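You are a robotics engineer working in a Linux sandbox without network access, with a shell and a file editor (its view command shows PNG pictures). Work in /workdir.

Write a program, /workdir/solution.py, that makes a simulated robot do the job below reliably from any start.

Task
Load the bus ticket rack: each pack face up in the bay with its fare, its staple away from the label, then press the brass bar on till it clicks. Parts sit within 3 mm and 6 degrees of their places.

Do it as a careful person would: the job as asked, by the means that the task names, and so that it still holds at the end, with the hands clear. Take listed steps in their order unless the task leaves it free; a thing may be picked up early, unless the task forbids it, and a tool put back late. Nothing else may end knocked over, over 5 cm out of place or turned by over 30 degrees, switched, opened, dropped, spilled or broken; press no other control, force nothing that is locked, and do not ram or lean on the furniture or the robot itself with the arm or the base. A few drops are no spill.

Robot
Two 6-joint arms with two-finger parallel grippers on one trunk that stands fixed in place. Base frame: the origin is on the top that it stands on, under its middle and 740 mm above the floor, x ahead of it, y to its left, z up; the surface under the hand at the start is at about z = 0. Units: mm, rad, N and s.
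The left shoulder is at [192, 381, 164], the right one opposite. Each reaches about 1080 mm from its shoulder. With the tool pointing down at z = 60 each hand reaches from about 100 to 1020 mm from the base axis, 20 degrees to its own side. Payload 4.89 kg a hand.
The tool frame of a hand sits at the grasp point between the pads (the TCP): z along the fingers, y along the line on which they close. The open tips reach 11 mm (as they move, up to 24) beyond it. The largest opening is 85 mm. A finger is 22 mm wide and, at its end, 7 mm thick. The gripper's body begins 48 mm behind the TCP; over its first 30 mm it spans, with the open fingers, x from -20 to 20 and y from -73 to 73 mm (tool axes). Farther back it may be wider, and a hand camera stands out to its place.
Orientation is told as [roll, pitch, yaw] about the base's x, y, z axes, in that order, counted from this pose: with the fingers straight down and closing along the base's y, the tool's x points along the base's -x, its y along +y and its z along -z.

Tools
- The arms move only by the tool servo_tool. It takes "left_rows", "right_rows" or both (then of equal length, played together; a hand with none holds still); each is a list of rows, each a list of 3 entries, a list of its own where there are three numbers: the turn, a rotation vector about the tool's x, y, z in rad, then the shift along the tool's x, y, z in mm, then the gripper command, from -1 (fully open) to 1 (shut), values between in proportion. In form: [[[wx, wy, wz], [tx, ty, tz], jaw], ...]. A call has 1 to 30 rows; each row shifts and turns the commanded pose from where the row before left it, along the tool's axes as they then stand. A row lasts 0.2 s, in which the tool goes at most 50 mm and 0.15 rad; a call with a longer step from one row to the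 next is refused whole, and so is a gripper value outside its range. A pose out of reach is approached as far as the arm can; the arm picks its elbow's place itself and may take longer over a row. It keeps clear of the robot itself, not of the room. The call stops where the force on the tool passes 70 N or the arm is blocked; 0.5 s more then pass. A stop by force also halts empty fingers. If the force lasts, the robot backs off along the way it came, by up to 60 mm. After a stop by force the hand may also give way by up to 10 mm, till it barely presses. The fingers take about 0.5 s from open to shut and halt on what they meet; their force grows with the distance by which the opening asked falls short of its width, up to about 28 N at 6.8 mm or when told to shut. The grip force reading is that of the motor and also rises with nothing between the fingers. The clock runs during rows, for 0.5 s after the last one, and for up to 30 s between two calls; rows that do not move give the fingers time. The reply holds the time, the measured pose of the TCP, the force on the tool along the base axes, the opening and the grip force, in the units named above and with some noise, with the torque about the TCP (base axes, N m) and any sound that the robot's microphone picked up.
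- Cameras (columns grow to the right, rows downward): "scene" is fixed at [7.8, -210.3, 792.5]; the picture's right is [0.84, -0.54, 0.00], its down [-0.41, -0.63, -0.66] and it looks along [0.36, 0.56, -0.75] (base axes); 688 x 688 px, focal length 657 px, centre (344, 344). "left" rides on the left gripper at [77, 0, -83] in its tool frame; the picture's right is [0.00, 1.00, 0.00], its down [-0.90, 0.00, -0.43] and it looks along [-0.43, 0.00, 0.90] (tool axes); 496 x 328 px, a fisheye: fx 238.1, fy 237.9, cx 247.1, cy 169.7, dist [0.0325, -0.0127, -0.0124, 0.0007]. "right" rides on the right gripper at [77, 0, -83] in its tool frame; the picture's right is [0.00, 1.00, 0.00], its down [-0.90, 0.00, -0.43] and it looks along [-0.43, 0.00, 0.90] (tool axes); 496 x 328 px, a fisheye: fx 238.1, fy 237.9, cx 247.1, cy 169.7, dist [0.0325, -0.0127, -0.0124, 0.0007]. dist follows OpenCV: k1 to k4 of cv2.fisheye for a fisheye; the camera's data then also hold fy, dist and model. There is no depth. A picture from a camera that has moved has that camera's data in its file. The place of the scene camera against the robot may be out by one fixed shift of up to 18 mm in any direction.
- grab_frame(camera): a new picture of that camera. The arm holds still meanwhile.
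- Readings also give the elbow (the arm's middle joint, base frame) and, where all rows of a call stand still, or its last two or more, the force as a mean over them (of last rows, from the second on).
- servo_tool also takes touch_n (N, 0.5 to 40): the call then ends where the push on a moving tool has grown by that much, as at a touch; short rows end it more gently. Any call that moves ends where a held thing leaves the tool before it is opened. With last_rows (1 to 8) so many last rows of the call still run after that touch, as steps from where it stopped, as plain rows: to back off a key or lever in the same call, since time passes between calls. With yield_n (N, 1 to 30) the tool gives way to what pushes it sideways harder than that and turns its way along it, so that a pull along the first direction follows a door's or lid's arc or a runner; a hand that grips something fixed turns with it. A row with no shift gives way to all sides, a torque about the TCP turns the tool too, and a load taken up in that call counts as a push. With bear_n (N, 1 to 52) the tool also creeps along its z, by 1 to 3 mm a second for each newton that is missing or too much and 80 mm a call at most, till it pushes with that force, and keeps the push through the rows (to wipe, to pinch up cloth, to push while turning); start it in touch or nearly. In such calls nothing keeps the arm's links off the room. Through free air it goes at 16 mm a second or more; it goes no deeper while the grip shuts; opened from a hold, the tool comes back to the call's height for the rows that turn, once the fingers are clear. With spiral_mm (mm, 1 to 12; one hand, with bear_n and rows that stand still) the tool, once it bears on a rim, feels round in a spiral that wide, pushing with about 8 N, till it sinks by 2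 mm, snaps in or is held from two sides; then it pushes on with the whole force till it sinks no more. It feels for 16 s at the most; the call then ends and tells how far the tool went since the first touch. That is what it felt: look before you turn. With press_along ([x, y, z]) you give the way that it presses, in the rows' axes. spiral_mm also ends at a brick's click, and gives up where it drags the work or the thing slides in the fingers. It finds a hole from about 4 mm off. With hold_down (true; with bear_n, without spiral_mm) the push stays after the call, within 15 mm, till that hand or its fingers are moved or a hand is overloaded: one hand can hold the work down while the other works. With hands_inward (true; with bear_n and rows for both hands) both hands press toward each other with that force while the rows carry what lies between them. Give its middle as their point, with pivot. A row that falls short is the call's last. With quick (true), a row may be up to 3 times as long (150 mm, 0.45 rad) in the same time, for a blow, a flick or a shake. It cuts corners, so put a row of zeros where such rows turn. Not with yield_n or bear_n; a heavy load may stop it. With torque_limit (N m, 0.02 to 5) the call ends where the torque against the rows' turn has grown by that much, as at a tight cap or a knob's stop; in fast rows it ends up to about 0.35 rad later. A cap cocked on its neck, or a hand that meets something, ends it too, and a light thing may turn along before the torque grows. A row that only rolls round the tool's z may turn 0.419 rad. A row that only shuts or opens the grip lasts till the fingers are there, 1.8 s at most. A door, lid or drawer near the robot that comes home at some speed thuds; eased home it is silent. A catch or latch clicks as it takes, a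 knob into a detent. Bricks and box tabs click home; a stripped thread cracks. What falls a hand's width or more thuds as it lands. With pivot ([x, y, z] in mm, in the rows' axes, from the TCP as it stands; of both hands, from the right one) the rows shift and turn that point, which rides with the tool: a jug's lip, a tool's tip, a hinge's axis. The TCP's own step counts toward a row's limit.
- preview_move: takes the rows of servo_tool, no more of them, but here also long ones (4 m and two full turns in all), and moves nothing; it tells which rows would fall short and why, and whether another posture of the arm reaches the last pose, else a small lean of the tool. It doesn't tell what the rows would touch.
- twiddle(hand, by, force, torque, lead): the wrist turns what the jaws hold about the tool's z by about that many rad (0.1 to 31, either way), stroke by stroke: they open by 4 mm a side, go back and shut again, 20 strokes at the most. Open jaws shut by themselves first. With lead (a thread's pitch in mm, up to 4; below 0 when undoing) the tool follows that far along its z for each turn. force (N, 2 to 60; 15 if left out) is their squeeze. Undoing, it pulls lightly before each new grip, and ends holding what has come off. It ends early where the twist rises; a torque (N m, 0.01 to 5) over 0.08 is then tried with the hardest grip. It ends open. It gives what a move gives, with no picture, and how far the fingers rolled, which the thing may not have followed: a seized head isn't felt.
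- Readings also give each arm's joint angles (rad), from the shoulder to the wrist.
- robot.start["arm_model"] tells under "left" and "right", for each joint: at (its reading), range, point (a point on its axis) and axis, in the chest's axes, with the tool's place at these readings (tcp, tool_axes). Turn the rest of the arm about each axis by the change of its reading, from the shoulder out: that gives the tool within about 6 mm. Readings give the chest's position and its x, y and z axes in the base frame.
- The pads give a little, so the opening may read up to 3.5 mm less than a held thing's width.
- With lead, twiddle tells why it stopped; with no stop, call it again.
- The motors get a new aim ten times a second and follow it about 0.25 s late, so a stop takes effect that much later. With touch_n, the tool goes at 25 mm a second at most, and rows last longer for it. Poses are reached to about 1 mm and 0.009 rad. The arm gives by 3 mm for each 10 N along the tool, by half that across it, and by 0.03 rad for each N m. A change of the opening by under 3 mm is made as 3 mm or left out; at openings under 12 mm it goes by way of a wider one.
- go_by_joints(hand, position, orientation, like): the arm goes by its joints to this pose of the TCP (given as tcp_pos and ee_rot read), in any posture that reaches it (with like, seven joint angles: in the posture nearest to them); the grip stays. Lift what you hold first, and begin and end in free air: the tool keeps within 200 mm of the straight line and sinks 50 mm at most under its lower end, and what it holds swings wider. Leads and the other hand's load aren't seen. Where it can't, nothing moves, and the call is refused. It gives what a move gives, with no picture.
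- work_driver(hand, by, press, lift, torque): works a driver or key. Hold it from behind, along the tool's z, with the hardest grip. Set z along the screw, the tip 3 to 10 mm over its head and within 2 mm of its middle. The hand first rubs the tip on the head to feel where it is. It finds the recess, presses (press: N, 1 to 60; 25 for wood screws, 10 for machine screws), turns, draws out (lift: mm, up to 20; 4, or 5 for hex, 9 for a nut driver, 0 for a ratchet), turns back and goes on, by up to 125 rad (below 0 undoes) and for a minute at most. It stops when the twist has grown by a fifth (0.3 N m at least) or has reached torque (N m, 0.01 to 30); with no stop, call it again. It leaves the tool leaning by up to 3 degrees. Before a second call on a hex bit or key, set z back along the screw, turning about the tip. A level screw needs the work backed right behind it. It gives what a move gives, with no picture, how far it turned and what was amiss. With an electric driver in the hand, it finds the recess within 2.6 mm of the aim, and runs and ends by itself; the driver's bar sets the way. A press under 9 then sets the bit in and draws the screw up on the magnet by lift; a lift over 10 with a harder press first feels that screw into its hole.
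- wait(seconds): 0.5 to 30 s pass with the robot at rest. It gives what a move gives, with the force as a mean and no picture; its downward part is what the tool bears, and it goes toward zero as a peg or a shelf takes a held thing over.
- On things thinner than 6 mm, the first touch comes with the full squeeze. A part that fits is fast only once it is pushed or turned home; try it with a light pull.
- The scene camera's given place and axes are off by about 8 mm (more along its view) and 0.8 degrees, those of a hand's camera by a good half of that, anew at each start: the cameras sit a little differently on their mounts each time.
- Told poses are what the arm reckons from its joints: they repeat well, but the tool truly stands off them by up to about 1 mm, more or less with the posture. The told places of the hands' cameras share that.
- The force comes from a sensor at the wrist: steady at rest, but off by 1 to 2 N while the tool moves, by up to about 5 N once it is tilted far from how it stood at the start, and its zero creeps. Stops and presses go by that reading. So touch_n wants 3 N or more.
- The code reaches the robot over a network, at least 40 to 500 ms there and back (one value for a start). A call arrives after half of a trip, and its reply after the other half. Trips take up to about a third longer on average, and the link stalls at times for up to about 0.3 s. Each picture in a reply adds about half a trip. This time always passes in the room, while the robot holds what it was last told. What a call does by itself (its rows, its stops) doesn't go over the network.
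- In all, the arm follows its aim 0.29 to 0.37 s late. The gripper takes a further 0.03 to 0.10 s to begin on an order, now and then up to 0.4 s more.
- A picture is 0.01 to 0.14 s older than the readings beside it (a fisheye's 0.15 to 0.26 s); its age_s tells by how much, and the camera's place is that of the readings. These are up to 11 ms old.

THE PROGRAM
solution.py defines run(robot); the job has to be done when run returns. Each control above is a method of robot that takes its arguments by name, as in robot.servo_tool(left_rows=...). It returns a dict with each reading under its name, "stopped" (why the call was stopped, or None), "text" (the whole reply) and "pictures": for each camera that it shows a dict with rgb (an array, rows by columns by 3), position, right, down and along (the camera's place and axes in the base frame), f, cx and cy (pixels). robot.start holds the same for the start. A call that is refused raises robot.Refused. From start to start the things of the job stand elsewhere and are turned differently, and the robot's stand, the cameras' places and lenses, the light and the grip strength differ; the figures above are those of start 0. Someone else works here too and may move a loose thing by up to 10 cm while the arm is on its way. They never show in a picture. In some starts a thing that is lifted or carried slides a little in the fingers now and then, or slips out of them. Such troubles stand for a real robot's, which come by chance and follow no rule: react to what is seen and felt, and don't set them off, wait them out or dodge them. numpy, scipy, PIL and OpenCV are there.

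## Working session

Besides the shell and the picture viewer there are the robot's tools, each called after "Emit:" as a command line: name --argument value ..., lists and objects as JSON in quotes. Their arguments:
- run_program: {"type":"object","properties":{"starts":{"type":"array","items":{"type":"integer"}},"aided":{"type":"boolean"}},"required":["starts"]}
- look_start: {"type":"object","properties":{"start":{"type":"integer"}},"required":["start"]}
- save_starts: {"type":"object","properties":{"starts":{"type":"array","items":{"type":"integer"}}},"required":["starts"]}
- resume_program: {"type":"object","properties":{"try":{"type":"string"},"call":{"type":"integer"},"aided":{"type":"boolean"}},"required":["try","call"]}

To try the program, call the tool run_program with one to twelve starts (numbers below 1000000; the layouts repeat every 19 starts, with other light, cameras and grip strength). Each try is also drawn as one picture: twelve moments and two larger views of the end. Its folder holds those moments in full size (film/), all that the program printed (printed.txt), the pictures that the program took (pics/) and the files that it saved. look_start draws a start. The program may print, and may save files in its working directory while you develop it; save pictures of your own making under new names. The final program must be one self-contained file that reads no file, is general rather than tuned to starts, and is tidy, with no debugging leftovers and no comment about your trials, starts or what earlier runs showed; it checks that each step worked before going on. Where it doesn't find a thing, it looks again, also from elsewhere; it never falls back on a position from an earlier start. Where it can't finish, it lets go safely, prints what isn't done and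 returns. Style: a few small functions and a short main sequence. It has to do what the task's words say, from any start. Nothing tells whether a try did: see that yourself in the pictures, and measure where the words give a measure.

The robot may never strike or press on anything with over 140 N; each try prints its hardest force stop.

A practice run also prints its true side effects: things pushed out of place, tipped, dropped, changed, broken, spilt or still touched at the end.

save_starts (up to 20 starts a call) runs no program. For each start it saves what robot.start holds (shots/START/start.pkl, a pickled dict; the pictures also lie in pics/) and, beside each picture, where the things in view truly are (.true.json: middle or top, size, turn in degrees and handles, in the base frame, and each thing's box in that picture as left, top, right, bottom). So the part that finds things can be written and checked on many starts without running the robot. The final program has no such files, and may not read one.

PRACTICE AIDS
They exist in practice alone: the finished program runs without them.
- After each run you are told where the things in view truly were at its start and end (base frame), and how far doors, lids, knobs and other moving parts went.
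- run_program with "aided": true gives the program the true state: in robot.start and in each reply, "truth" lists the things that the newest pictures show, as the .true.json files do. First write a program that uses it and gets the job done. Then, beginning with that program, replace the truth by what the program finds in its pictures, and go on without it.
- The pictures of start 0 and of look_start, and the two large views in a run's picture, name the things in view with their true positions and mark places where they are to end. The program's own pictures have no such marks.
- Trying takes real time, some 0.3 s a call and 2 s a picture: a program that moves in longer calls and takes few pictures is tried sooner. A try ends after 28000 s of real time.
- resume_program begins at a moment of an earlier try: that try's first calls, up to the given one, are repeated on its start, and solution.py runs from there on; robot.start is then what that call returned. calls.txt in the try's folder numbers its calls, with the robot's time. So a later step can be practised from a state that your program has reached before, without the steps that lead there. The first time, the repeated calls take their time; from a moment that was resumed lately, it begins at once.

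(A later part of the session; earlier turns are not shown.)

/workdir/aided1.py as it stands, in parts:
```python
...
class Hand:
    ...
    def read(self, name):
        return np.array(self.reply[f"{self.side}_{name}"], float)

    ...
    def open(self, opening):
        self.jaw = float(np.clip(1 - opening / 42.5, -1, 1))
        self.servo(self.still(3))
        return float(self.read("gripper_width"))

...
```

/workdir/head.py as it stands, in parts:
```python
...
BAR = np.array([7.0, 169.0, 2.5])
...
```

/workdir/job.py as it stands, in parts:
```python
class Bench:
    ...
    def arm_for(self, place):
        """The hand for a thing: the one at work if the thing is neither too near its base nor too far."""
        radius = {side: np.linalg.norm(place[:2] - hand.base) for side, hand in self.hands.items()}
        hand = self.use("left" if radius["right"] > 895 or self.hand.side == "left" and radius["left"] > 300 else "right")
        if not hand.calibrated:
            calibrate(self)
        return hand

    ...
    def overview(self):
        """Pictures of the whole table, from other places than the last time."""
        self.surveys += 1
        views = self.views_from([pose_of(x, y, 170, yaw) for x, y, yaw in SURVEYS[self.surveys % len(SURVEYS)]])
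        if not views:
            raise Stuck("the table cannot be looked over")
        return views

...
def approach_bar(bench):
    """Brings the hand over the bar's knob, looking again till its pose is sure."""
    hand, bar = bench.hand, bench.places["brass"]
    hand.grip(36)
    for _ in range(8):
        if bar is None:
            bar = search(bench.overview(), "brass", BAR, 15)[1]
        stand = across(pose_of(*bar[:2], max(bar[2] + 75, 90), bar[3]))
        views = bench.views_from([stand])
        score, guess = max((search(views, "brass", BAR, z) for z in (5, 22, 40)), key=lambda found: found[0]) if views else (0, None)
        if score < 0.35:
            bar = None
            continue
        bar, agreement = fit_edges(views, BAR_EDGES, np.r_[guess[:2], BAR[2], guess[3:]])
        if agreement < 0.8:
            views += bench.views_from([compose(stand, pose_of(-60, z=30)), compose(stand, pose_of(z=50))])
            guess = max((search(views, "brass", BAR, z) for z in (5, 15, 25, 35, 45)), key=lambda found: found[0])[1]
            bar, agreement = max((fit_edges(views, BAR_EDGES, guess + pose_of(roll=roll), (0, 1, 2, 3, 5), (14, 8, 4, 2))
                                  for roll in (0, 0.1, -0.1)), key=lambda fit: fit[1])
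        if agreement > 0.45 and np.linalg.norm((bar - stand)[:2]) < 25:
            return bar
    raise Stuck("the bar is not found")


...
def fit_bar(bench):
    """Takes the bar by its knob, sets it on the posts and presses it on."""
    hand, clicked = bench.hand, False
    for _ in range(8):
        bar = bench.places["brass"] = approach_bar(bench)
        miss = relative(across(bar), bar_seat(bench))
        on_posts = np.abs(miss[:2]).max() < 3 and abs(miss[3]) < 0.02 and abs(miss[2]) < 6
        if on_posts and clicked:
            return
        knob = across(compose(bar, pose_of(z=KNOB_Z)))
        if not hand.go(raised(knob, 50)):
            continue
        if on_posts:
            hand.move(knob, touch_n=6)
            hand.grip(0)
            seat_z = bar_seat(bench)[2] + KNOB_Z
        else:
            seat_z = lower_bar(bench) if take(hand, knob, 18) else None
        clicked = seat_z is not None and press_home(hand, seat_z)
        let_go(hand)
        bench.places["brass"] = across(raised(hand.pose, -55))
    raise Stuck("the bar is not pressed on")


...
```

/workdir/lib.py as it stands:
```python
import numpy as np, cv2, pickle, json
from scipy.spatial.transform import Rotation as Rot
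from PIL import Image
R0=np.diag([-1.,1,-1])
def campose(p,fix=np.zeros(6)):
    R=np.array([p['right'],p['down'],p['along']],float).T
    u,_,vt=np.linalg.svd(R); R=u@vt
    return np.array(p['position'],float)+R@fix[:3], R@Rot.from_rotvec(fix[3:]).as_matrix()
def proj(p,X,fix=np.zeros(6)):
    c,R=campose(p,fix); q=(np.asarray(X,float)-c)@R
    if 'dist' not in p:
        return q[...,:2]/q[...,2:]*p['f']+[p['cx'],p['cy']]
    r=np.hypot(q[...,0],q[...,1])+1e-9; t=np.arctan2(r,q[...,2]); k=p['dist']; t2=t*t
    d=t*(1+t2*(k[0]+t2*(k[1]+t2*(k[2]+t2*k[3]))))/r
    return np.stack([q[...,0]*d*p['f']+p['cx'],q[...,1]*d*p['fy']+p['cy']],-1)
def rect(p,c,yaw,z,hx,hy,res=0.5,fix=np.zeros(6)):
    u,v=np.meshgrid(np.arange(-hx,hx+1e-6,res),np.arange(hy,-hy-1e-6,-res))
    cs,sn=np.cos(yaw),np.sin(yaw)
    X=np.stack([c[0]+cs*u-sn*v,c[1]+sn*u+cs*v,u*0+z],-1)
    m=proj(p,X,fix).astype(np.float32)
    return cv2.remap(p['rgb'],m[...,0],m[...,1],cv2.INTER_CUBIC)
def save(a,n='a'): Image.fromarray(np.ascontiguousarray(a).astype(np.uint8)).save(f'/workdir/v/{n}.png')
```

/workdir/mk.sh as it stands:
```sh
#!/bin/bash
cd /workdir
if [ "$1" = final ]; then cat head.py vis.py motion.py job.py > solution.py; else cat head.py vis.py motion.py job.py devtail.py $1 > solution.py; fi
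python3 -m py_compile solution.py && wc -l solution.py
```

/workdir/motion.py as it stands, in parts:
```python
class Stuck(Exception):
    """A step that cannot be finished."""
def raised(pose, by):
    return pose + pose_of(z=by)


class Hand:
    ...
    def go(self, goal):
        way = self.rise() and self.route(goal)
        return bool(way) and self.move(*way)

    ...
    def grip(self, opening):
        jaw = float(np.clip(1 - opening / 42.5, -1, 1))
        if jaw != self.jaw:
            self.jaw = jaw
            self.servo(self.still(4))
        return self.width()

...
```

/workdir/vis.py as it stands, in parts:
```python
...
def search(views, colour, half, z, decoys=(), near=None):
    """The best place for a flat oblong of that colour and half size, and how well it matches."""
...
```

```bash
cd /workdir && cat dv.py ds.py && ls runs
```

```text
exec(''.join(open(f'/workdir/{n}.py').read() for n in('head','vis','motion','job')))
from ds import load,RUNS
from lib import save
import pickle
def views(run):
    L=load(run); M={'left':np.zeros(6),'right':np.zeros(6)}
    for e in L:
        s=e['side']; r=e['reply']
        if 'mount' in e: M[s][:]=e['mount']
        e['v']=View(e['pic'],M[s],np.r_[r[s+'_tcp_pos'],r[s+'_ee_rot'][::-1]],r[s+'_gripper_width'])
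    return L,M
def true(e,n):
    t=e['truth'][n]; return pose_of(*t['centre'],wrap(np.radians(t['yaw']+90)))
def show(p): return np.r_[p[:3],np.degrees(p[3:])].round(2).tolist()
def calibrated(run):
    L,M=views(run)
    if run in RUNS:
        m=pickle.load(open('/workdir/v/mounts.pkl','rb'))[run]
        for s in M: M[s][:]=m[s]
    return L
def diff(a,b): d=a-b; d[3:]=wrap(d[3:]); return d
def sheet(L,idx,cols=3,k=1):
    ims=[L[i]['pic']['rgb'] if np.isscalar(i) else i for i in idx]
    while len(ims)%cols: ims.append(ims[0]*0)
    save(cv2.resize(np.vstack([np.hstack(ims[i:i+cols]) for i in range(0,len(ims),cols)]),None,fx=k,fy=k))
def drawbox(v,pose,half,im=None,col=(255,0,255)):
    im=v.data['rgb'].copy() if im is None else im
    for i,a in enumerate(CORNERS):
        for b in CORNERS[:i]:
            if np.abs(a-b).sum()==2: cv2.polylines(im,[np.int32(8*v.project(placed(np.linspace(a,b,8)*half,pose)))],False,col,1,cv2.LINE_AA,3)
    return im
import pickle,glob,os,numpy as np
from PIL import Image
def load(run):
    log=pickle.load(open(f'/workdir/runs/{run}/log.pkl','rb'))
    fs=sorted((f for f in glob.glob(f'/workdir/runs/{run}/pics/*.png') if not os.path.basename(f).startswith('000')),key=lambda f:int(os.path.basename(f).split('_')[0]))
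    if len(fs)!=len(log): print('pics',len(fs),'log',len(log)); fs=fs[-len(log):]
    for e,f in zip(log,fs):
        e['pic']=dict(e['pic'],rgb=np.array(Image.open(f).convert('RGB'))); e['file']=f
    return log
RUNS=['006_start0']+[f'008_start{s}' for s in (19,20,22,30,32,36)]
002_start18
003_start0
004_start0
005_start1
006_start0
007_start0
008_start19
008_start20
008_start22
008_start30
008_start32
008_start36
009_start20
```

```bash
cd /workdir && ./mk.sh && tail -60 runs/009_start20/trace.txt && tail -30 runs/009_start20/calls.txt
```

```text
894 solution.py
654    look 57 (300.3 -20.3 169.5 90.1 -0.3 0.1)
657    look 58 (299.7 129.6 169.6 90.1 -0.2 -0.1)
660    look 59 (309.6 279.7 169.6 90.1 -0.2 -0.1)
664    search wood -> [0.39,(370.0 250.0 24.0 2.2)]
668    servo {} (293.0 321.2 172.6 69.6 0.3 1.6) [0.9, 0.3, 0.8] 0.0 stopped in row 4 (left hand): the held thing left the tool; the commanded pose is now the  heard: thud
668   check_rack -> False
674  lower_bar -> None
682   look 60 (393.3 253.9 120.5 1.7 0.0 -0.1)
682   search brass -> [0.54,(292.0 484.0 5.0 -42.5)]
682   search brass -> [0.48,(282.0 452.0 22.0 -42.5)]
682   search brass -> [0.41,(264.0 410.0 40.0 -42.5)]
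682   fit_edges -> [(289.9 486.0 2.5 -42.6),0.95]
696   look 61 (289.9 485.9 90.0 -42.6 -0.1 0.0)
696   search brass -> [0.84,(282.0 478.0 5.0 -42.5)]
696   search brass -> [0.74,(274.0 480.0 22.0 -42.5)]
696   search brass -> [0.61,(272.0 490.0 40.0 -42.5)]
696   fit_edges -> [(282.0 477.0 2.5 -42.1),0.93]
696  approach_bar -> (282.0 477.0 2.5 -42.1)
707   servo {'touch_n': 6} (281.6 476.5 51.0 -42.1 -0.1 0.0) [0.5, -0.2, 0.8] 36.1 
710  take -> False
716   look 62 (281.4 476.2 120.4 -42.1 -0.1 0.0)
716   search brass -> [0.72,(282.0 478.0 5.0 -42.5)]
716   search brass -> [0.65,(274.0 478.0 22.0 -42.5)]
716   search brass -> [0.55,(270.0 484.0 40.0 -42.5)]
716   fit_edges -> [(282.2 476.9 2.5 -42.1),0.91]
716  approach_bar -> (282.2 476.9 2.5 -42.1)
726   servo {'touch_n': 6} (282.1 477.3 50.1 -42.1 -0.1 0.0) [0.1, -0.5, 0.8] 36.1 
730  take -> False
735   look 63 (281.8 476.8 120.4 -42.1 0.4 0.0)
735   search brass -> [0.71,(282.0 478.0 5.0 -42.5)]
735   search brass -> [0.64,(274.0 478.0 22.0 -42.5)]
735   search brass -> [0.54,(272.0 486.0 40.0 -42.5)]
735   fit_edges -> [(282.2 477.0 2.5 -42.0),0.92]
735  approach_bar -> (282.2 477.0 2.5 -42.0)
746   servo {'touch_n': 6} (282.1 476.9 50.1 -42.1 -0.1 0.0) [1.0, -0.3, 1.7] 36.1 
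750  take -> False
756   look 64 (282.1 476.5 120.3 -42.1 -0.1 0.0)
756   search brass -> [0.73,(282.0 478.0 5.0 -42.5)]
756   search brass -> [0.65,(270.0 474.0 22.0 -42.5)]
756   search brass -> [0.56,(270.0 484.0 40.0 -42.5)]
756   fit_edges -> [(282.1 477.2 2.5 -42.1),0.94]
756  approach_bar -> (282.1 477.2 2.5 -42.1)
766   servo {'touch_n': 6} (282.6 477.4 50.4 -42.1 -0.1 0.0) [0.6, -0.2, 0.8] 36.1 
769  take -> False
775   look 65 (282.3 476.4 120.2 -42.1 0.4 0.2)
775   search brass -> [0.72,(282.0 478.0 5.0 -42.5)]
775   search brass -> [0.64,(270.0 474.0 22.0 -42.5)]
775   search brass -> [0.55,(270.0 484.0 40.0 -42.5)]
775   fit_edges -> [(282.2 477.4 2.5 -42.1),0.89]
775  approach_bar -> (282.2 477.4 2.5 -42.1)
785   servo {'touch_n': 6} (282.1 477.7 50.0 -42.1 -0.1 0.2) [0.8, 0.8, 0.9] 36.1 
789  take -> False
795   look 66 (282.2 477.4 119.6 -42.1 0.3 -0.2)
795   search brass -> [0.72,(282.0 478.0 5.0 -42.5)]
795   search brass -> [0.64,(270.0 474.0 22.0 -42.5)]
795   search brass -> [0.55,(270.0 484.0 40.0 -42.5)]
795   fit_edges -> [(282.2 477.1 2.5 -42.1),0.94]
795  approach_bar -> (282.2 477.1 2.5 -42.1)
804   servo {'touch_n': 6} (282.2 477.4 49.1 -41.6 -0.2 -0.1) [1.1, -0.3, 0.8] 36.1 
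808  take -> False
408 754.2 s preview_move
409 755.8 s servo_tool
410 756.3 s grab_frame
411 761.7 s preview_move
412 763.3 s servo_tool
413 765.6 s servo_tool
414 767.5 s servo_tool
415 769.1 s servo_tool
416 770.8 s servo_tool
417 772.7 s servo_tool
418 773.2 s preview_move
419 774.8 s servo_tool
420 775.3 s grab_frame
421 781.4 s preview_move
422 783.1 s servo_tool
423 785.4 s servo_tool
424 787.3 s servo_tool
425 788.9 s servo_tool
426 790.6 s servo_tool
427 792.5 s servo_tool
428 793.0 s preview_move
429 794.7 s servo_tool
430 795.1 s grab_frame
431 800.3 s preview_move
432 802.0 s servo_tool
433 804.3 s servo_tool
434 806.1 s servo_tool
435 807.8 s servo_tool
436 809.5 s servo_tool
437 811.8 s servo_tool
```

```bash
cd /workdir && python3 - <<'E'
s=open('job.py').read()
s=s.replace('''    hand, bar = bench.hand, bench.places["brass"]
    hand.grip(36)
    for _ in range(8):
        if bar is None:
            bar = search(bench.overview(), "brass", BAR, 15)[1]
        stand =''','''    bar = bench.places["brass"]
    for _ in range(8):
        if bar is None:
            bar = search(bench.overview(), "brass", BAR, 15)[1]
        bench.arm_for(bar).grip(36)
        stand =''')
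s=s.replace('''    hand, clicked = bench.hand, False
    for _ in range(8):
        bar = bench.places["brass"] = approach_bar(bench)
''','''    clicked = False
    for _ in range(8):
        bar, hand = approach_bar(bench), bench.hand
''')
s=s.replace('''        if not hand.go(raised(knob, 50)):
            continue
''','''        if not hand.go(raised(knob, 50)):
            raise Stuck("the bar is out of reach")
''')
open('job.py','w').write(s)
E
./mk.sh
```

```text
894 solution.py
```

Emit:
run_program --starts '[20,19,30]' --aided true

```text
start 20: the program ran to its end; ended at 438 s after 224 calls; force stops 0; side effects: none; picture: runs/010_start20/film.png
truly, at the start (base frame, mm): ticket rack middle [371.0, 253.0, 23.0], turned -88.0 degrees; cream ticket pack middle [142.0, 242.0, 7.0], turned 162.0 degrees; yellow ticket pack middle [229.0, 269.0, 7.0], turned -168.0 degrees; purple ticket pack middle [194.0, -40.0, 7.0], turned 24.0 degrees; orange ticket pack middle [169.0, 349.0, 7.0], turned 99.0 degrees; green ticket pack middle [205.0, 61.0, 7.0], turned 25.0 degrees; blue ticket pack middle [260.0, 458.0, 7.0], turned -102.0 degrees; keeper bar middle [470.0, 341.0, 11.0], turned 91.0 degrees; leaflet middle [627.0, 280.0, 133.0], turned -90.0 degrees; letter r block middle [325.0, -112.0, 12.0], turned -101.0 degrees; letter k block middle [455.0, -175.0, 12.0], turned -95.0 degrees; letter j block middle [390.0, -175.0, 12.0], turned -93.0 degrees; letter u block middle [260.0, -112.0, 12.0], turned -83.0 degrees; letter l block middle [325.0, -175.0, 12.0], turned -96.0 degrees
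truly, at the end (base frame, mm): ticket rack middle [371.0, 253.0, 23.0], turned -88.0 degrees; cream ticket pack middle [375.0, 379.0, 27.0], turned -88.0 degrees; yellow ticket pack middle [376.0, 329.0, 27.0], turned -88.0 degrees; purple ticket pack middle [378.0, 279.0, 27.0], turned -89.0 degrees; orange ticket pack middle [380.0, 229.0, 27.0], turned -89.0 degrees; green ticket pack middle [382.0, 179.0, 27.0], turned -89.0 degrees; blue ticket pack middle [260.0, 458.0, 7.0], turned -102.0 degrees; keeper bar middle [470.0, 341.0, 11.0], turned 91.0 degrees; leaflet middle [639.0, -330.0, 133.0], turned -90.0 degrees; type chase middle [375.0, -330.0, 8.0], turned -90.0 degrees; leaflet middle [627.0, 280.0, 133.0], turned -90.0 degrees; letter k block middle [455.0, -175.0, 12.0], turned -95.0 degrees; letter j block middle [390.0, -175.0, 12.0], turned -93.0 degrees; letter l block middle [325.0, -175.0, 12.0], turned -96.0 degrees; letter u block middle [260.0, -175.0, 12.0], turned -101.0 degrees; letter r block middle [325.0, -112.0, 12.0], turned -101.0 degrees
Not done: the left arm cannot swing. Packs not loaded: 6d; the bar is not known to be on.

start 19: the program ran to its end; ended at 330 s after 224 calls; force stops 0; side effects: none; picture: runs/010_start19/film.png
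truly, at the start (base frame, mm): ticket rack middle [373.0, 225.0, 23.0], turned -87.0 degrees; cream ticket pack middle [213.0, 200.0, 7.0], turned 85.0 degrees; yellow ticket pack middle [366.0, 474.0, 7.0], turned -10.0 degrees; purple ticket pack middle [225.0, 112.0, 7.0], turned -42.0 degrees; orange ticket pack middle [260.0, 342.0, 7.0], turned -92.0 degrees; green ticket pack middle [96.0, 313.0, 7.0], turned -102.0 degrees; blue ticket pack middle [234.0, 285.0, 7.0], turned -106.0 degrees; keeper bar middle [468.0, 239.0, 11.0], turned -89.0 degrees; leaflet middle [618.0, 213.0, 133.0], turned -93.0 degrees; letter r block middle [325.0, -112.0, 12.0], turned -101.0 degrees; letter u block middle [260.0, -112.0, 12.0], turned -83.0 degrees; letter j block middle [390.0, -175.0, 12.0], turned -93.0 degrees; letter l block middle [325.0, -175.0, 12.0], turned -96.0 degrees; letter k block middle [455.0, -175.0, 12.0], turned -95.0 degrees; letter u block middle [260.0, -175.0, 12.0], turned -101.0 degrees
truly, at the end (base frame, mm): ticket rack middle [373.0, 225.0, 23.0], turned -87.0 degrees; cream ticket pack middle [375.0, 350.0, 27.0], turned -87.0 degrees; yellow ticket pack middle [366.0, 474.0, 7.0], turned -10.0 degrees; purple ticket pack middle [379.0, 250.0, 27.0], turned -87.0 degrees; orange ticket pack middle [260.0, 342.0, 7.0], turned -92.0 degrees; green ticket pack middle [96.0, 313.0, 7.0], turned -102.0 degrees; blue ticket pack middle [387.0, 100.0, 27.0], turned -87.0 degrees; keeper bar middle [468.0, 239.0, 11.0], turned -89.0 degrees; leaflet middle [618.0, 213.0, 133.0], turned -93.0 degrees; letter r block middle [325.0, -112.0, 12.0], turned -101.0 degrees; letter u block middle [260.0, -112.0, 12.0], turned -83.0 degrees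; letter j block middle [390.0, -175.0, 12.0], turned -93.0 degrees; letter l block middle [325.0, -175.0, 12.0], turned -96.0 degrees; letter k block middle [455.0, -175.0, 12.0], turned -95.0 degrees; letter u block middle [260.0, -175.0, 12.0], turned -101.0 degrees
Not done: a pack is out of reach. Packs not loaded: 2d, 4d, 5d; the bar is not known to be on.

start 30: the program ran to its end; ended at 751 s after 317 calls; force stops 0; side effects: none; picture: runs/010_start30/film.png
truly, at the start (base frame, mm): ticket rack middle [367.0, 162.0, 23.0], turned 91.0 degrees; cream ticket pack middle [173.0, 158.0, 7.0], turned -170.0 degrees; yellow ticket pack middle [256.0, 297.0, 7.0], turned 99.0 degrees; purple ticket pack middle [133.0, 248.0, 7.0], turned -168.0 degrees; orange ticket pack middle [183.0, 370.0, 7.0], turned -49.0 degrees; green ticket pack middle [247.0, 155.0, 7.0], turned 21.0 degrees; blue ticket pack middle [283.0, -82.0, 7.0], turned -7.0 degrees; keeper bar middle [481.0, 103.0, 11.0], turned 93.0 degrees; leaflet middle [629.0, 184.0, 133.0], turned -93.0 degrees; letter r block middle [325.0, -162.0, 12.0], turned -101.0 degrees; letter k block middle [455.0, -225.0, 12.0], turned -95.0 degrees; letter j block middle [390.0, -225.0, 12.0], turned -93.0 degrees; letter u block middle [260.0, -162.0, 12.0], turned -83.0 degrees; letter l block middle [325.0, -225.0, 12.0], turned -96.0 degrees; letter u block middle [260.0, -225.0, 12.0], turned -101.0 degrees
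truly, at the end (base frame, mm): ticket rack middle [367.0, 162.0, 23.0], turned 91.0 degrees; cream ticket pack middle [173.0, 158.0, 7.0], turned -170.0 degrees; yellow ticket pack middle [256.0, 297.0, 7.0], turned 99.0 degrees; purple ticket pack middle [133.0, 248.0, 7.0], turned -168.0 degrees; orange ticket pack middle [183.0, 370.0, 7.0], turned -49.0 degrees; green ticket pack middle [247.0, 155.0, 7.0], turned 21.0 degrees; blue ticket pack middle [358.0, 287.0, 27.0], turned 91.0 degrees; keeper bar middle [481.0, 103.0, 11.0], turned 93.0 degrees; leaflet middle [629.0, 184.0, 133.0], turned -93.0 degrees
Not done: the blue pack will not go into its bay. Packs not loaded: 1d, 2d, 3d, 4d, 5d, 6d; the bar is not known to be on.
```

```bash
cd /workdir && tail -14 runs/010_start20/trace.txt; echo; tail -32 runs/010_start19/trace.txt; echo; sed -n 20,90p runs/010_start30/trace.txt
```

```text
395   servo {'touch_n': 6} (169.4 0.6 28.2 -89.9 0.0 -0.3) [-0.2, 0.1, 0.1] 45.6 
399  take -> True
405   look 29 (379.3 227.9 84.4 1.6 0.1 0.0)
405   held_pack -> (-0.6 -0.3 -21.0 0.0)
405    fit_edges -> [(370.8 253.0 24.0 1.7),0.91]
405   check_rack -> True
410   servo {'touch_n': 6} (380.0 229.1 55.6 1.6 0.1 0.0) [-0.4, 0.0, 0.5] 31.9 
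413   servo {'touch_n': 4} (380.0 228.9 48.2 1.6) [-0.8, 0.2, 1.3] 31.9 touch
417  insert orange -> True
417  look 30 (380.1 228.8 84.1 1.6)
417   fit_edges -> [(370.7 253.4 24.0 1.7),0.93]
417  check_rack -> True
417  in_bay orange -> True
417 load_pack orange -> None

295   look 28 (387.1 100.5 83.8 -177.1)
295   held_pack -> (0.6 0.5 -22.0 180.0)
295    fit_edges -> [(372.4 224.4 24.0 2.8),0.97]
295   check_rack -> True
299   servo {'touch_n': 6} (386.8 100.2 56.4 -177.1) [0.0, -0.7, -0.1] 31.9 
302   servo {'touch_n': 4} (386.8 100.3 48.4 -177.1) [0.3, -0.3, 0.9] 31.9 touch
305  insert blue -> True
305  look 29 (386.6 100.3 84.1 -177.1)
305   fit_edges -> [(372.9 224.3 24.0 3.0),0.94]
305  check_rack -> True
305  in_bay blue -> True
305 load_pack blue -> None
307    no route (96.1 313.0 96.3 168.3)
307    no route (96.1 313.0 96.3 -11.7)
307    no route (110.9 309.9 95.7 168.3 -20.1 0.0)
307    no route (117.9 308.4 93.4 -11.7 49.8 -0.0)
311    no route (96.1 313.0 90.8 -101.7)
311    no route (96.1 313.0 90.8 78.3)
313    no route (81.4 316.0 95.7 -11.7 -20.1 0.0)
313    no route (110.9 309.9 95.7 -11.7 20.1 -0.0)
313    no route (81.4 316.0 95.7 168.3 20.1 0.0)
316    no route (97.4 319.0 90.5 -101.7 -20.1 0.0)
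316    no route (94.9 306.9 90.5 -101.7 20.1 0.0)
316    no route (94.9 306.9 90.5 78.3 -20.1 -0.0)
316    no route (97.4 319.0 90.5 78.3 20.1 0.0)
319    no route (113.7 309.3 95.4 -11.7 34.4 0.0)
319    no route (78.5 316.6 95.4 168.3 34.4 0.0)
322    no route (94.5 305.2 90.9 -101.7 34.4 0.0)
322    no route (97.7 320.7 90.9 78.3 34.4 -0.0)
324    no route (74.4 317.5 93.4 168.3 49.8 0.0)
326    no route (93.9 302.2 89.9 -101.7 49.8 0.0)
326    no route (98.4 323.7 89.9 78.3 49.8 -0.0)

63 flat_pack yellow -> [(255.2 297.6 7.0 -170.8),0.79]
63 search purple -> [0.85,(134.0 248.0 12.0 -75.7)]
63 flat_pack purple -> [(132.5 248.1 7.0 -77.6),0.77]
63 search orange -> [0.91,(184.0 370.0 12.0 38.9)]
63 flat_pack orange -> [(182.2 370.0 7.0 41.7),0.77]
63 search green -> [0.97,(248.0 154.0 12.0 -68.5)]
63 flat_pack green -> [(246.4 154.9 7.0 110.4),0.46]
63 search blue -> [0.98,(282.0 -82.0 12.0 81.9)]
63 flat_pack blue -> [(282.6 -81.9 7.0 83.8),0.76]
63 search brass -> [0.92,(480.0 106.0 5.0 3.6)]
74   plan_grasp -> [(282.6 -81.9 28.3 83.8),32.00,0.00]
81   look 9 (282.6 -81.7 95.7 84.1 0.4 -0.1)
81   search blue -> [0.97,(282.0 -82.0 12.0 81.9)]
81   flat_pack blue -> [(282.8 -81.6 7.0 83.7),0.77]
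81   plan_grasp -> [(282.8 -81.6 28.3 83.7),32.00,0.00]
86  approach_pack blue -> [(282.8 -81.6 7.0 83.7),[(282.8 -81.6 28.3 83.7),32.00,0.00]]
90   servo {'touch_n': 6} (282.9 -81.5 28.6 83.6 -0.3 0.1) [-0.2, 0.0, 0.2] 46.1 
94  take -> True
100   look 10 (357.0 286.6 84.2 -178.8 0.2 -0.2)
100   held_pack -> (-0.5 -0.7 -21.9 0.0)
100    fit_edges -> [(367.7 162.6 24.0 181.3),0.92]
100   check_rack -> True
105   servo {'touch_n': 6} (356.5 287.1 57.5 -178.8 -0.1 0.2) [0.0, 0.1, 0.6] 0.0 stopped in row 2 (right hand): the held thing left the tool; the commanded pose is now the
109  insert blue -> False
112   plan_grasp -> [(356.5 286.7 28.3 -178.7),32.00,0.00]
114   look 11 (355.9 286.2 96.3 -178.8 0.1 -0.1)
114   search blue -> [0.84,(346.0 286.0 12.0 3.1)]
114   flat_pack blue -> [(348.9 287.3 7.0 179.9),0.45]
118    look 12 (371.1 286.7 115.1 -178.8 0.1 -0.1)
131    look 13 (344.7 311.1 114.2 -88.5 0.3 -0.1)
139    look 14 (320.3 285.5 114.6 1.7 -0.1 -0.1)
146    look 15 (346.8 260.6 115.1 91.5 -0.1 0.0)
146    search blue -> [0.64,(356.0 286.0 10.0 3.1)]
146    search blue -> [0.90,(356.0 286.0 25.0 3.1)]
146    search blue -> [0.74,(360.0 288.0 40.0 3.1)]
146   tumbled_pack blue -> (356.8 286.8 26.6 -178.9 -0.6 0.0)
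146   plan_grasp -> [(356.8 286.8 47.9 -178.9),32.00,0.00]
156  approach_pack blue -> [(356.8 286.8 26.6 -178.9 -0.6 0.0),[(356.8 286.8 47.9 -178.9),32.00,0.00]]
160   servo {'touch_n': 6} (357.0 287.0 54.6 -178.9 0.0 -0.1) [0.3, -0.5, 0.8] 46.4 touch
161  take -> False
164   plan_grasp -> [(356.8 286.8 42.4 91.1),64.00,0.00]
171   look 16 (357.0 286.1 110.1 91.2 0.1 -0.2)
171   search blue -> [0.79,(358.0 296.0 12.0 3.1)]
171   flat_pack blue -> [(358.1 295.5 7.0 -174.4),0.46]
174    look 17 (358.1 271.1 114.8 91.2 0.1 -0.2)
181    look 18 (383.4 296.2 115.0 -178.8 0.1 -0.2)
195    look 19 (357.3 321.1 115.0 -88.8 0.0 0.1)
202    look 20 (332.6 296.0 115.0 1.3 0.0 -0.2)
202    search blue -> [0.62,(358.0 286.0 10.0 3.1)]
202    search blue -> [0.90,(356.0 286.0 25.0 3.1)]
202    search blue -> [0.73,(358.0 286.0 40.0 3.1)]
202   tumbled_pack blue -> (356.8 287.0 26.8 -179.1 -0.3 -2.9)
202   plan_grasp -> [(356.8 287.0 42.6 90.9),64.00,0.00]
213  approach_pack blue -> [(356.8 287.0 26.8 -179.1 -0.3 -2.9),[(356.8 287.0 42.6 90.9),64.00,0.00]]
217   servo {'touch_n': 6} (357.1 286.9 42.9 90.7 0.0 0.2) [-0.1, 0.1, 0.1] 78.4 
221  take -> True
236   servo {'touch_n': 4} (169.8 0.1 25.9 -90.2 -0.1 0.0) [0.0, -0.1, 0.9] 64.0 touch
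238  set_aside blue -> None
243   plan_grasp -> [(170.0 0.0 29.3 180.0),32.00,0.00]
256   look 21 (170.5 0.0 95.6 -179.9 0.0 0.1)
256   search blue -> [0.96,(170.0 0.0 12.0 3.1)]
256   flat_pack blue -> [(168.9 0.6 7.0 0.3),0.80]
256   plan_grasp -> [(168.9 0.6 28.3 -179.7),32.00,0.00]
260  approach_pack blue -> [(168.9 0.6 7.0 0.3),[(168.9 0.6 28.3 -179.7),32.00,0.00]]
264   servo {'touch_n': 6} (169.3 -0.1 27.3 -179.9 0.0 0.1) [-0.2, -0.2, -0.2] 46.1 
271  take -> False
273   plan_grasp -> [(168.9 0.6 22.8 -89.7),64.00,0.00]
287   look 22 (168.9 0.8 91.7 -89.3 0.1 -0.3)
287   search blue -> [0.85,(140.0 82.0 12.0 3.1)]
287   flat_pack blue -> [(139.8 82.2 7.0 1.0),0.80]
287   plan_grasp -> [(139.8 82.2 22.8 -89.0),64.00,0.00]
```

```bash
cd /workdir && sed -n 90,200p runs/010_start30/trace.txt | grep -v "search blue" | cut -c1-170; tail -8 runs/010_start20/calls.txt
```

```text
287   plan_grasp -> [(139.8 82.2 22.8 -89.0),64.00,0.00]
291  approach_pack blue -> [(139.8 82.2 7.0 1.0),[(139.8 82.2 22.8 -89.0),64.00,0.00]]
295   servo {'touch_n': 6} (140.6 82.1 23.6 -88.8 0.0 -0.3) [-0.1, -0.1, 0.0] 78.1 
299  take -> True
306   servo {'touch_n': 4} (169.9 -0.2 23.8 -90.2 0.1 0.0) [0.1, 0.1, 1.4] 64.0 touch
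308  set_aside blue -> None
312   plan_grasp -> [(170.0 0.0 28.3 -180.0),32.00,0.00]
326   look 23 (169.5 0.3 95.7 179.8 0.0 0.1)
326   flat_pack blue -> [(169.4 0.3 7.0 -0.3),0.80]
326   plan_grasp -> [(169.4 0.3 28.3 179.7),32.00,0.00]
330  approach_pack blue -> [(169.4 0.3 7.0 -0.3),[(169.4 0.3 28.3 179.7),32.00,0.00]]
334   servo {'touch_n': 6} (168.7 0.6 28.3 179.8 0.0 0.1) [-0.3, 0.1, 0.3] 46.1 
338  take -> True
348   look 24 (357.6 287.1 83.9 1.3 0.1 -0.1)
348   held_pack -> (-1.2 0.4 -21.0 -180.0)
348    fit_edges -> [(367.2 162.2 24.0 181.0),0.85]
348   check_rack -> True
353   servo {'touch_n': 6} (358.6 286.5 55.3 0.8 0.1 -0.1) [-0.3, 0.0, 0.1] 32.0 
356   servo {'touch_n': 4} (358.4 286.7 51.0 0.8 0.1 -0.1) [-0.5, 0.4, -0.3] 32.0 touch
358   servo {'bear_n': 8} (358.6 287.1 48.4 0.8 0.1 0.0) [-2.1, -3.0, 10.3] 32.0 
362  insert blue -> False
366   plan_grasp -> [(358.3 286.8 28.3 0.8),32.00,0.00]
369   look 25 (358.5 286.8 95.8 0.8 0.1 0.0)
369   flat_pack blue -> [(369.6 287.5 7.0 -174.4),0.44]
372    look 26 (335.6 286.8 115.1 0.8 0.1 0.0)
379    look 27 (360.6 262.5 114.9 91.2 -0.1 -0.4)
386    look 28 (385.4 287.5 115.0 -178.9 0.2 -0.1)
400    look 29 (359.4 313.4 114.8 -89.1 -0.1 0.2)
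400   tumbled_pack blue -> (357.2 287.3 27.0 179.4 -2.8 0.1)
400   plan_grasp -> [(357.2 287.3 48.3 179.4),32.00,0.00]
417  approach_pack blue -> [(357.2 287.3 27.0 179.4 -2.8 0.1),[(357.2 287.3 48.3 179.4),32.00,0.00]]
421   servo {'touch_n': 6} (357.0 287.8 54.8 179.7 0.3 -0.2) [-0.1, -1.4, 1.1] 45.6 touch
422  take -> False
425   plan_grasp -> [(357.2 287.3 42.8 89.4),64.00,0.00]
432   look 30 (357.0 287.5 110.3 89.5 -0.2 0.1)
432   flat_pack blue -> [(358.2 296.3 7.0 -175.0),0.45]
436    look 31 (357.3 271.5 114.9 89.5 -0.2 0.1)
443    look 32 (382.9 296.0 114.1 179.4 0.3 -0.1)
457    look 33 (358.5 321.0 114.4 -90.4 0.0 0.2)
464    look 34 (332.9 296.0 114.9 -0.5)
464   tumbled_pack blue -> (357.5 287.2 26.7 -179.4 -1.9 -2.6)
464   plan_grasp -> [(357.5 287.2 42.5 90.6),64.00,0.00]
474  approach_pack blue -> [(357.5 287.2 26.7 -179.4 -1.9 -2.6),[(357.5 287.2 42.5 90.6),64.00,0.00]]
479   servo {'touch_n': 6} (357.0 287.2 43.1 90.8 -0.1 0.0) [-0.3, -0.2, -0.2] 78.1 
483  take -> True
498   servo {'touch_n': 4} (169.3 0.4 23.5 -90.1 -0.1 0.0) [-0.3, 0.3, 0.5] 64.0 touch
500  set_aside blue -> None
504   plan_grasp -> [(170.0 0.0 30.1 179.9),32.00,0.00]
518   look 35 (169.3 0.2 99.5 179.9 0.2 0.1)
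518   flat_pack blue -> [(168.6 0.4 7.0 0.4),0.81]
518   plan_grasp -> [(168.6 0.4 28.3 -179.6),32.00,0.00]
522  approach_pack blue -> [(168.6 0.4 7.0 0.4),[(168.6 0.4 28.3 -179.6),32.00,0.00]]
526   servo {'touch_n': 6} (168.6 0.5 29.1 -179.6 0.1 0.1) [-0.5, -0.1, -0.2] 46.1 
530  take -> True
541   look 36 (357.8 286.8 84.9 1.2 0.0 0.3)
541   held_pack -> (-0.7 0.1 -22.1 -180.0)
541    fit_edges -> [(367.6 162.1 24.0 180.9),0.95]
541   check_rack -> True
546   servo {'touch_n': 6} (358.8 286.4 57.0 0.7 0.0 0.3) [-0.6, -0.3, -0.2] 32.0 
548   servo {'touch_n': 4} (358.4 286.7 52.3 0.7 -0.1 -0.4) [-1.2, 0.4, 0.3] 32.0 touch
550   servo {'bear_n': 8} (358.1 287.0 48.9 0.7 -0.1 -0.1) [-2.6, -1.9, 6.7] 32.0 
554  insert blue -> False
558   plan_grasp -> [(359.0 286.8 28.3 0.7),32.00,0.00]
561   look 37 (358.9 286.5 96.7 0.7 0.1 0.0)
561   flat_pack blue -> [(369.9 285.6 7.0 -169.3),0.42]
564    look 38 (336.9 287.6 115.2 0.7 0.1 0.0)
571    look 39 (362.3 262.8 115.0 90.8 -0.1 -0.2)
579    look 40 (386.9 288.4 114.9 -179.0 0.2 0.0)
593    look 41 (360.6 313.3 114.4 -89.0 -0.1 0.2)
593   tumbled_pack blue -> (357.0 287.2 26.7 -179.8 -0.9 -0.6)
593   plan_grasp -> [(357.0 287.2 48.0 -179.8),32.00,0.00]
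610  approach_pack blue -> [(357.0 287.2 26.7 -179.8 -0.9 -0.6),[(357.0 287.2 48.0 -179.8),32.00,0.00]]
614   servo {'touch_n': 6} (356.5 287.9 55.1 -179.4 -0.1 -0.2) [-0.4, -1.2, 1.2] 46.1 touch
615  take -> False
617   plan_grasp -> [(357.0 287.2 42.5 90.2),64.00,0.00]
625   look 42 (356.6 286.9 110.4 90.1 0.1 -0.3)
625   flat_pack blue -> [(358.4 295.8 7.0 -175.0),0.46]
628    look 43 (357.5 270.6 115.1 90.1 0.1 -0.3)
635    look 44 (383.1 295.6 115.1 -179.9 0.2 -0.1)
649    look 45 (357.0 321.3 115.1 -89.7 0.0 0.1)
657    look 46 (332.8 296.1 114.7 0.2 0.0 -0.1)
657   tumbled_pack blue -> (357.5 287.0 26.4 -179.3 -1.5 -1.5)
657   plan_grasp -> [(357.5 287.0 42.2 90.7),64.00,0.00]
667  approach_pack blue -> [(357.5 287.0 26.4 -179.3 -1.5 -1.5),[(357.5 287.0 42.2 90.7),64.00,0.00]]
672   servo {'touch_n': 6} (357.0 287.2 42.5 90.7 -0.1 -0.1) [-0.3, -0.3, 0.1] 78.1 
676  take -> True
691   servo {'touch_n': 4} (169.9 -0.5 23.3 -90.0 0.3 -0.1) [-0.3, 0.2, 0.5] 64.0 touch
693  set_aside blue -> None
697   plan_grasp -> [(170.0 0.0 29.6 180.0),32.00,0.00]
710   look 47 (170.4 0.2 95.1 -179.9 0.0 -0.1)
710   flat_pack blue -> [(169.0 -0.5 7.0 0.2),0.78]
710   plan_grasp -> [(169.0 -0.5 28.3 -179.8),32.00,0.00]
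217 415.3 s servo_tool
218 417.1 s servo_tool
219 417.5 s grab_frame
220 420.4 s servo_tool
221 427.4 s servo_tool
222 428.9 s servo_tool
223 436.2 s servo_tool
224 437.9 s servo_tool
```

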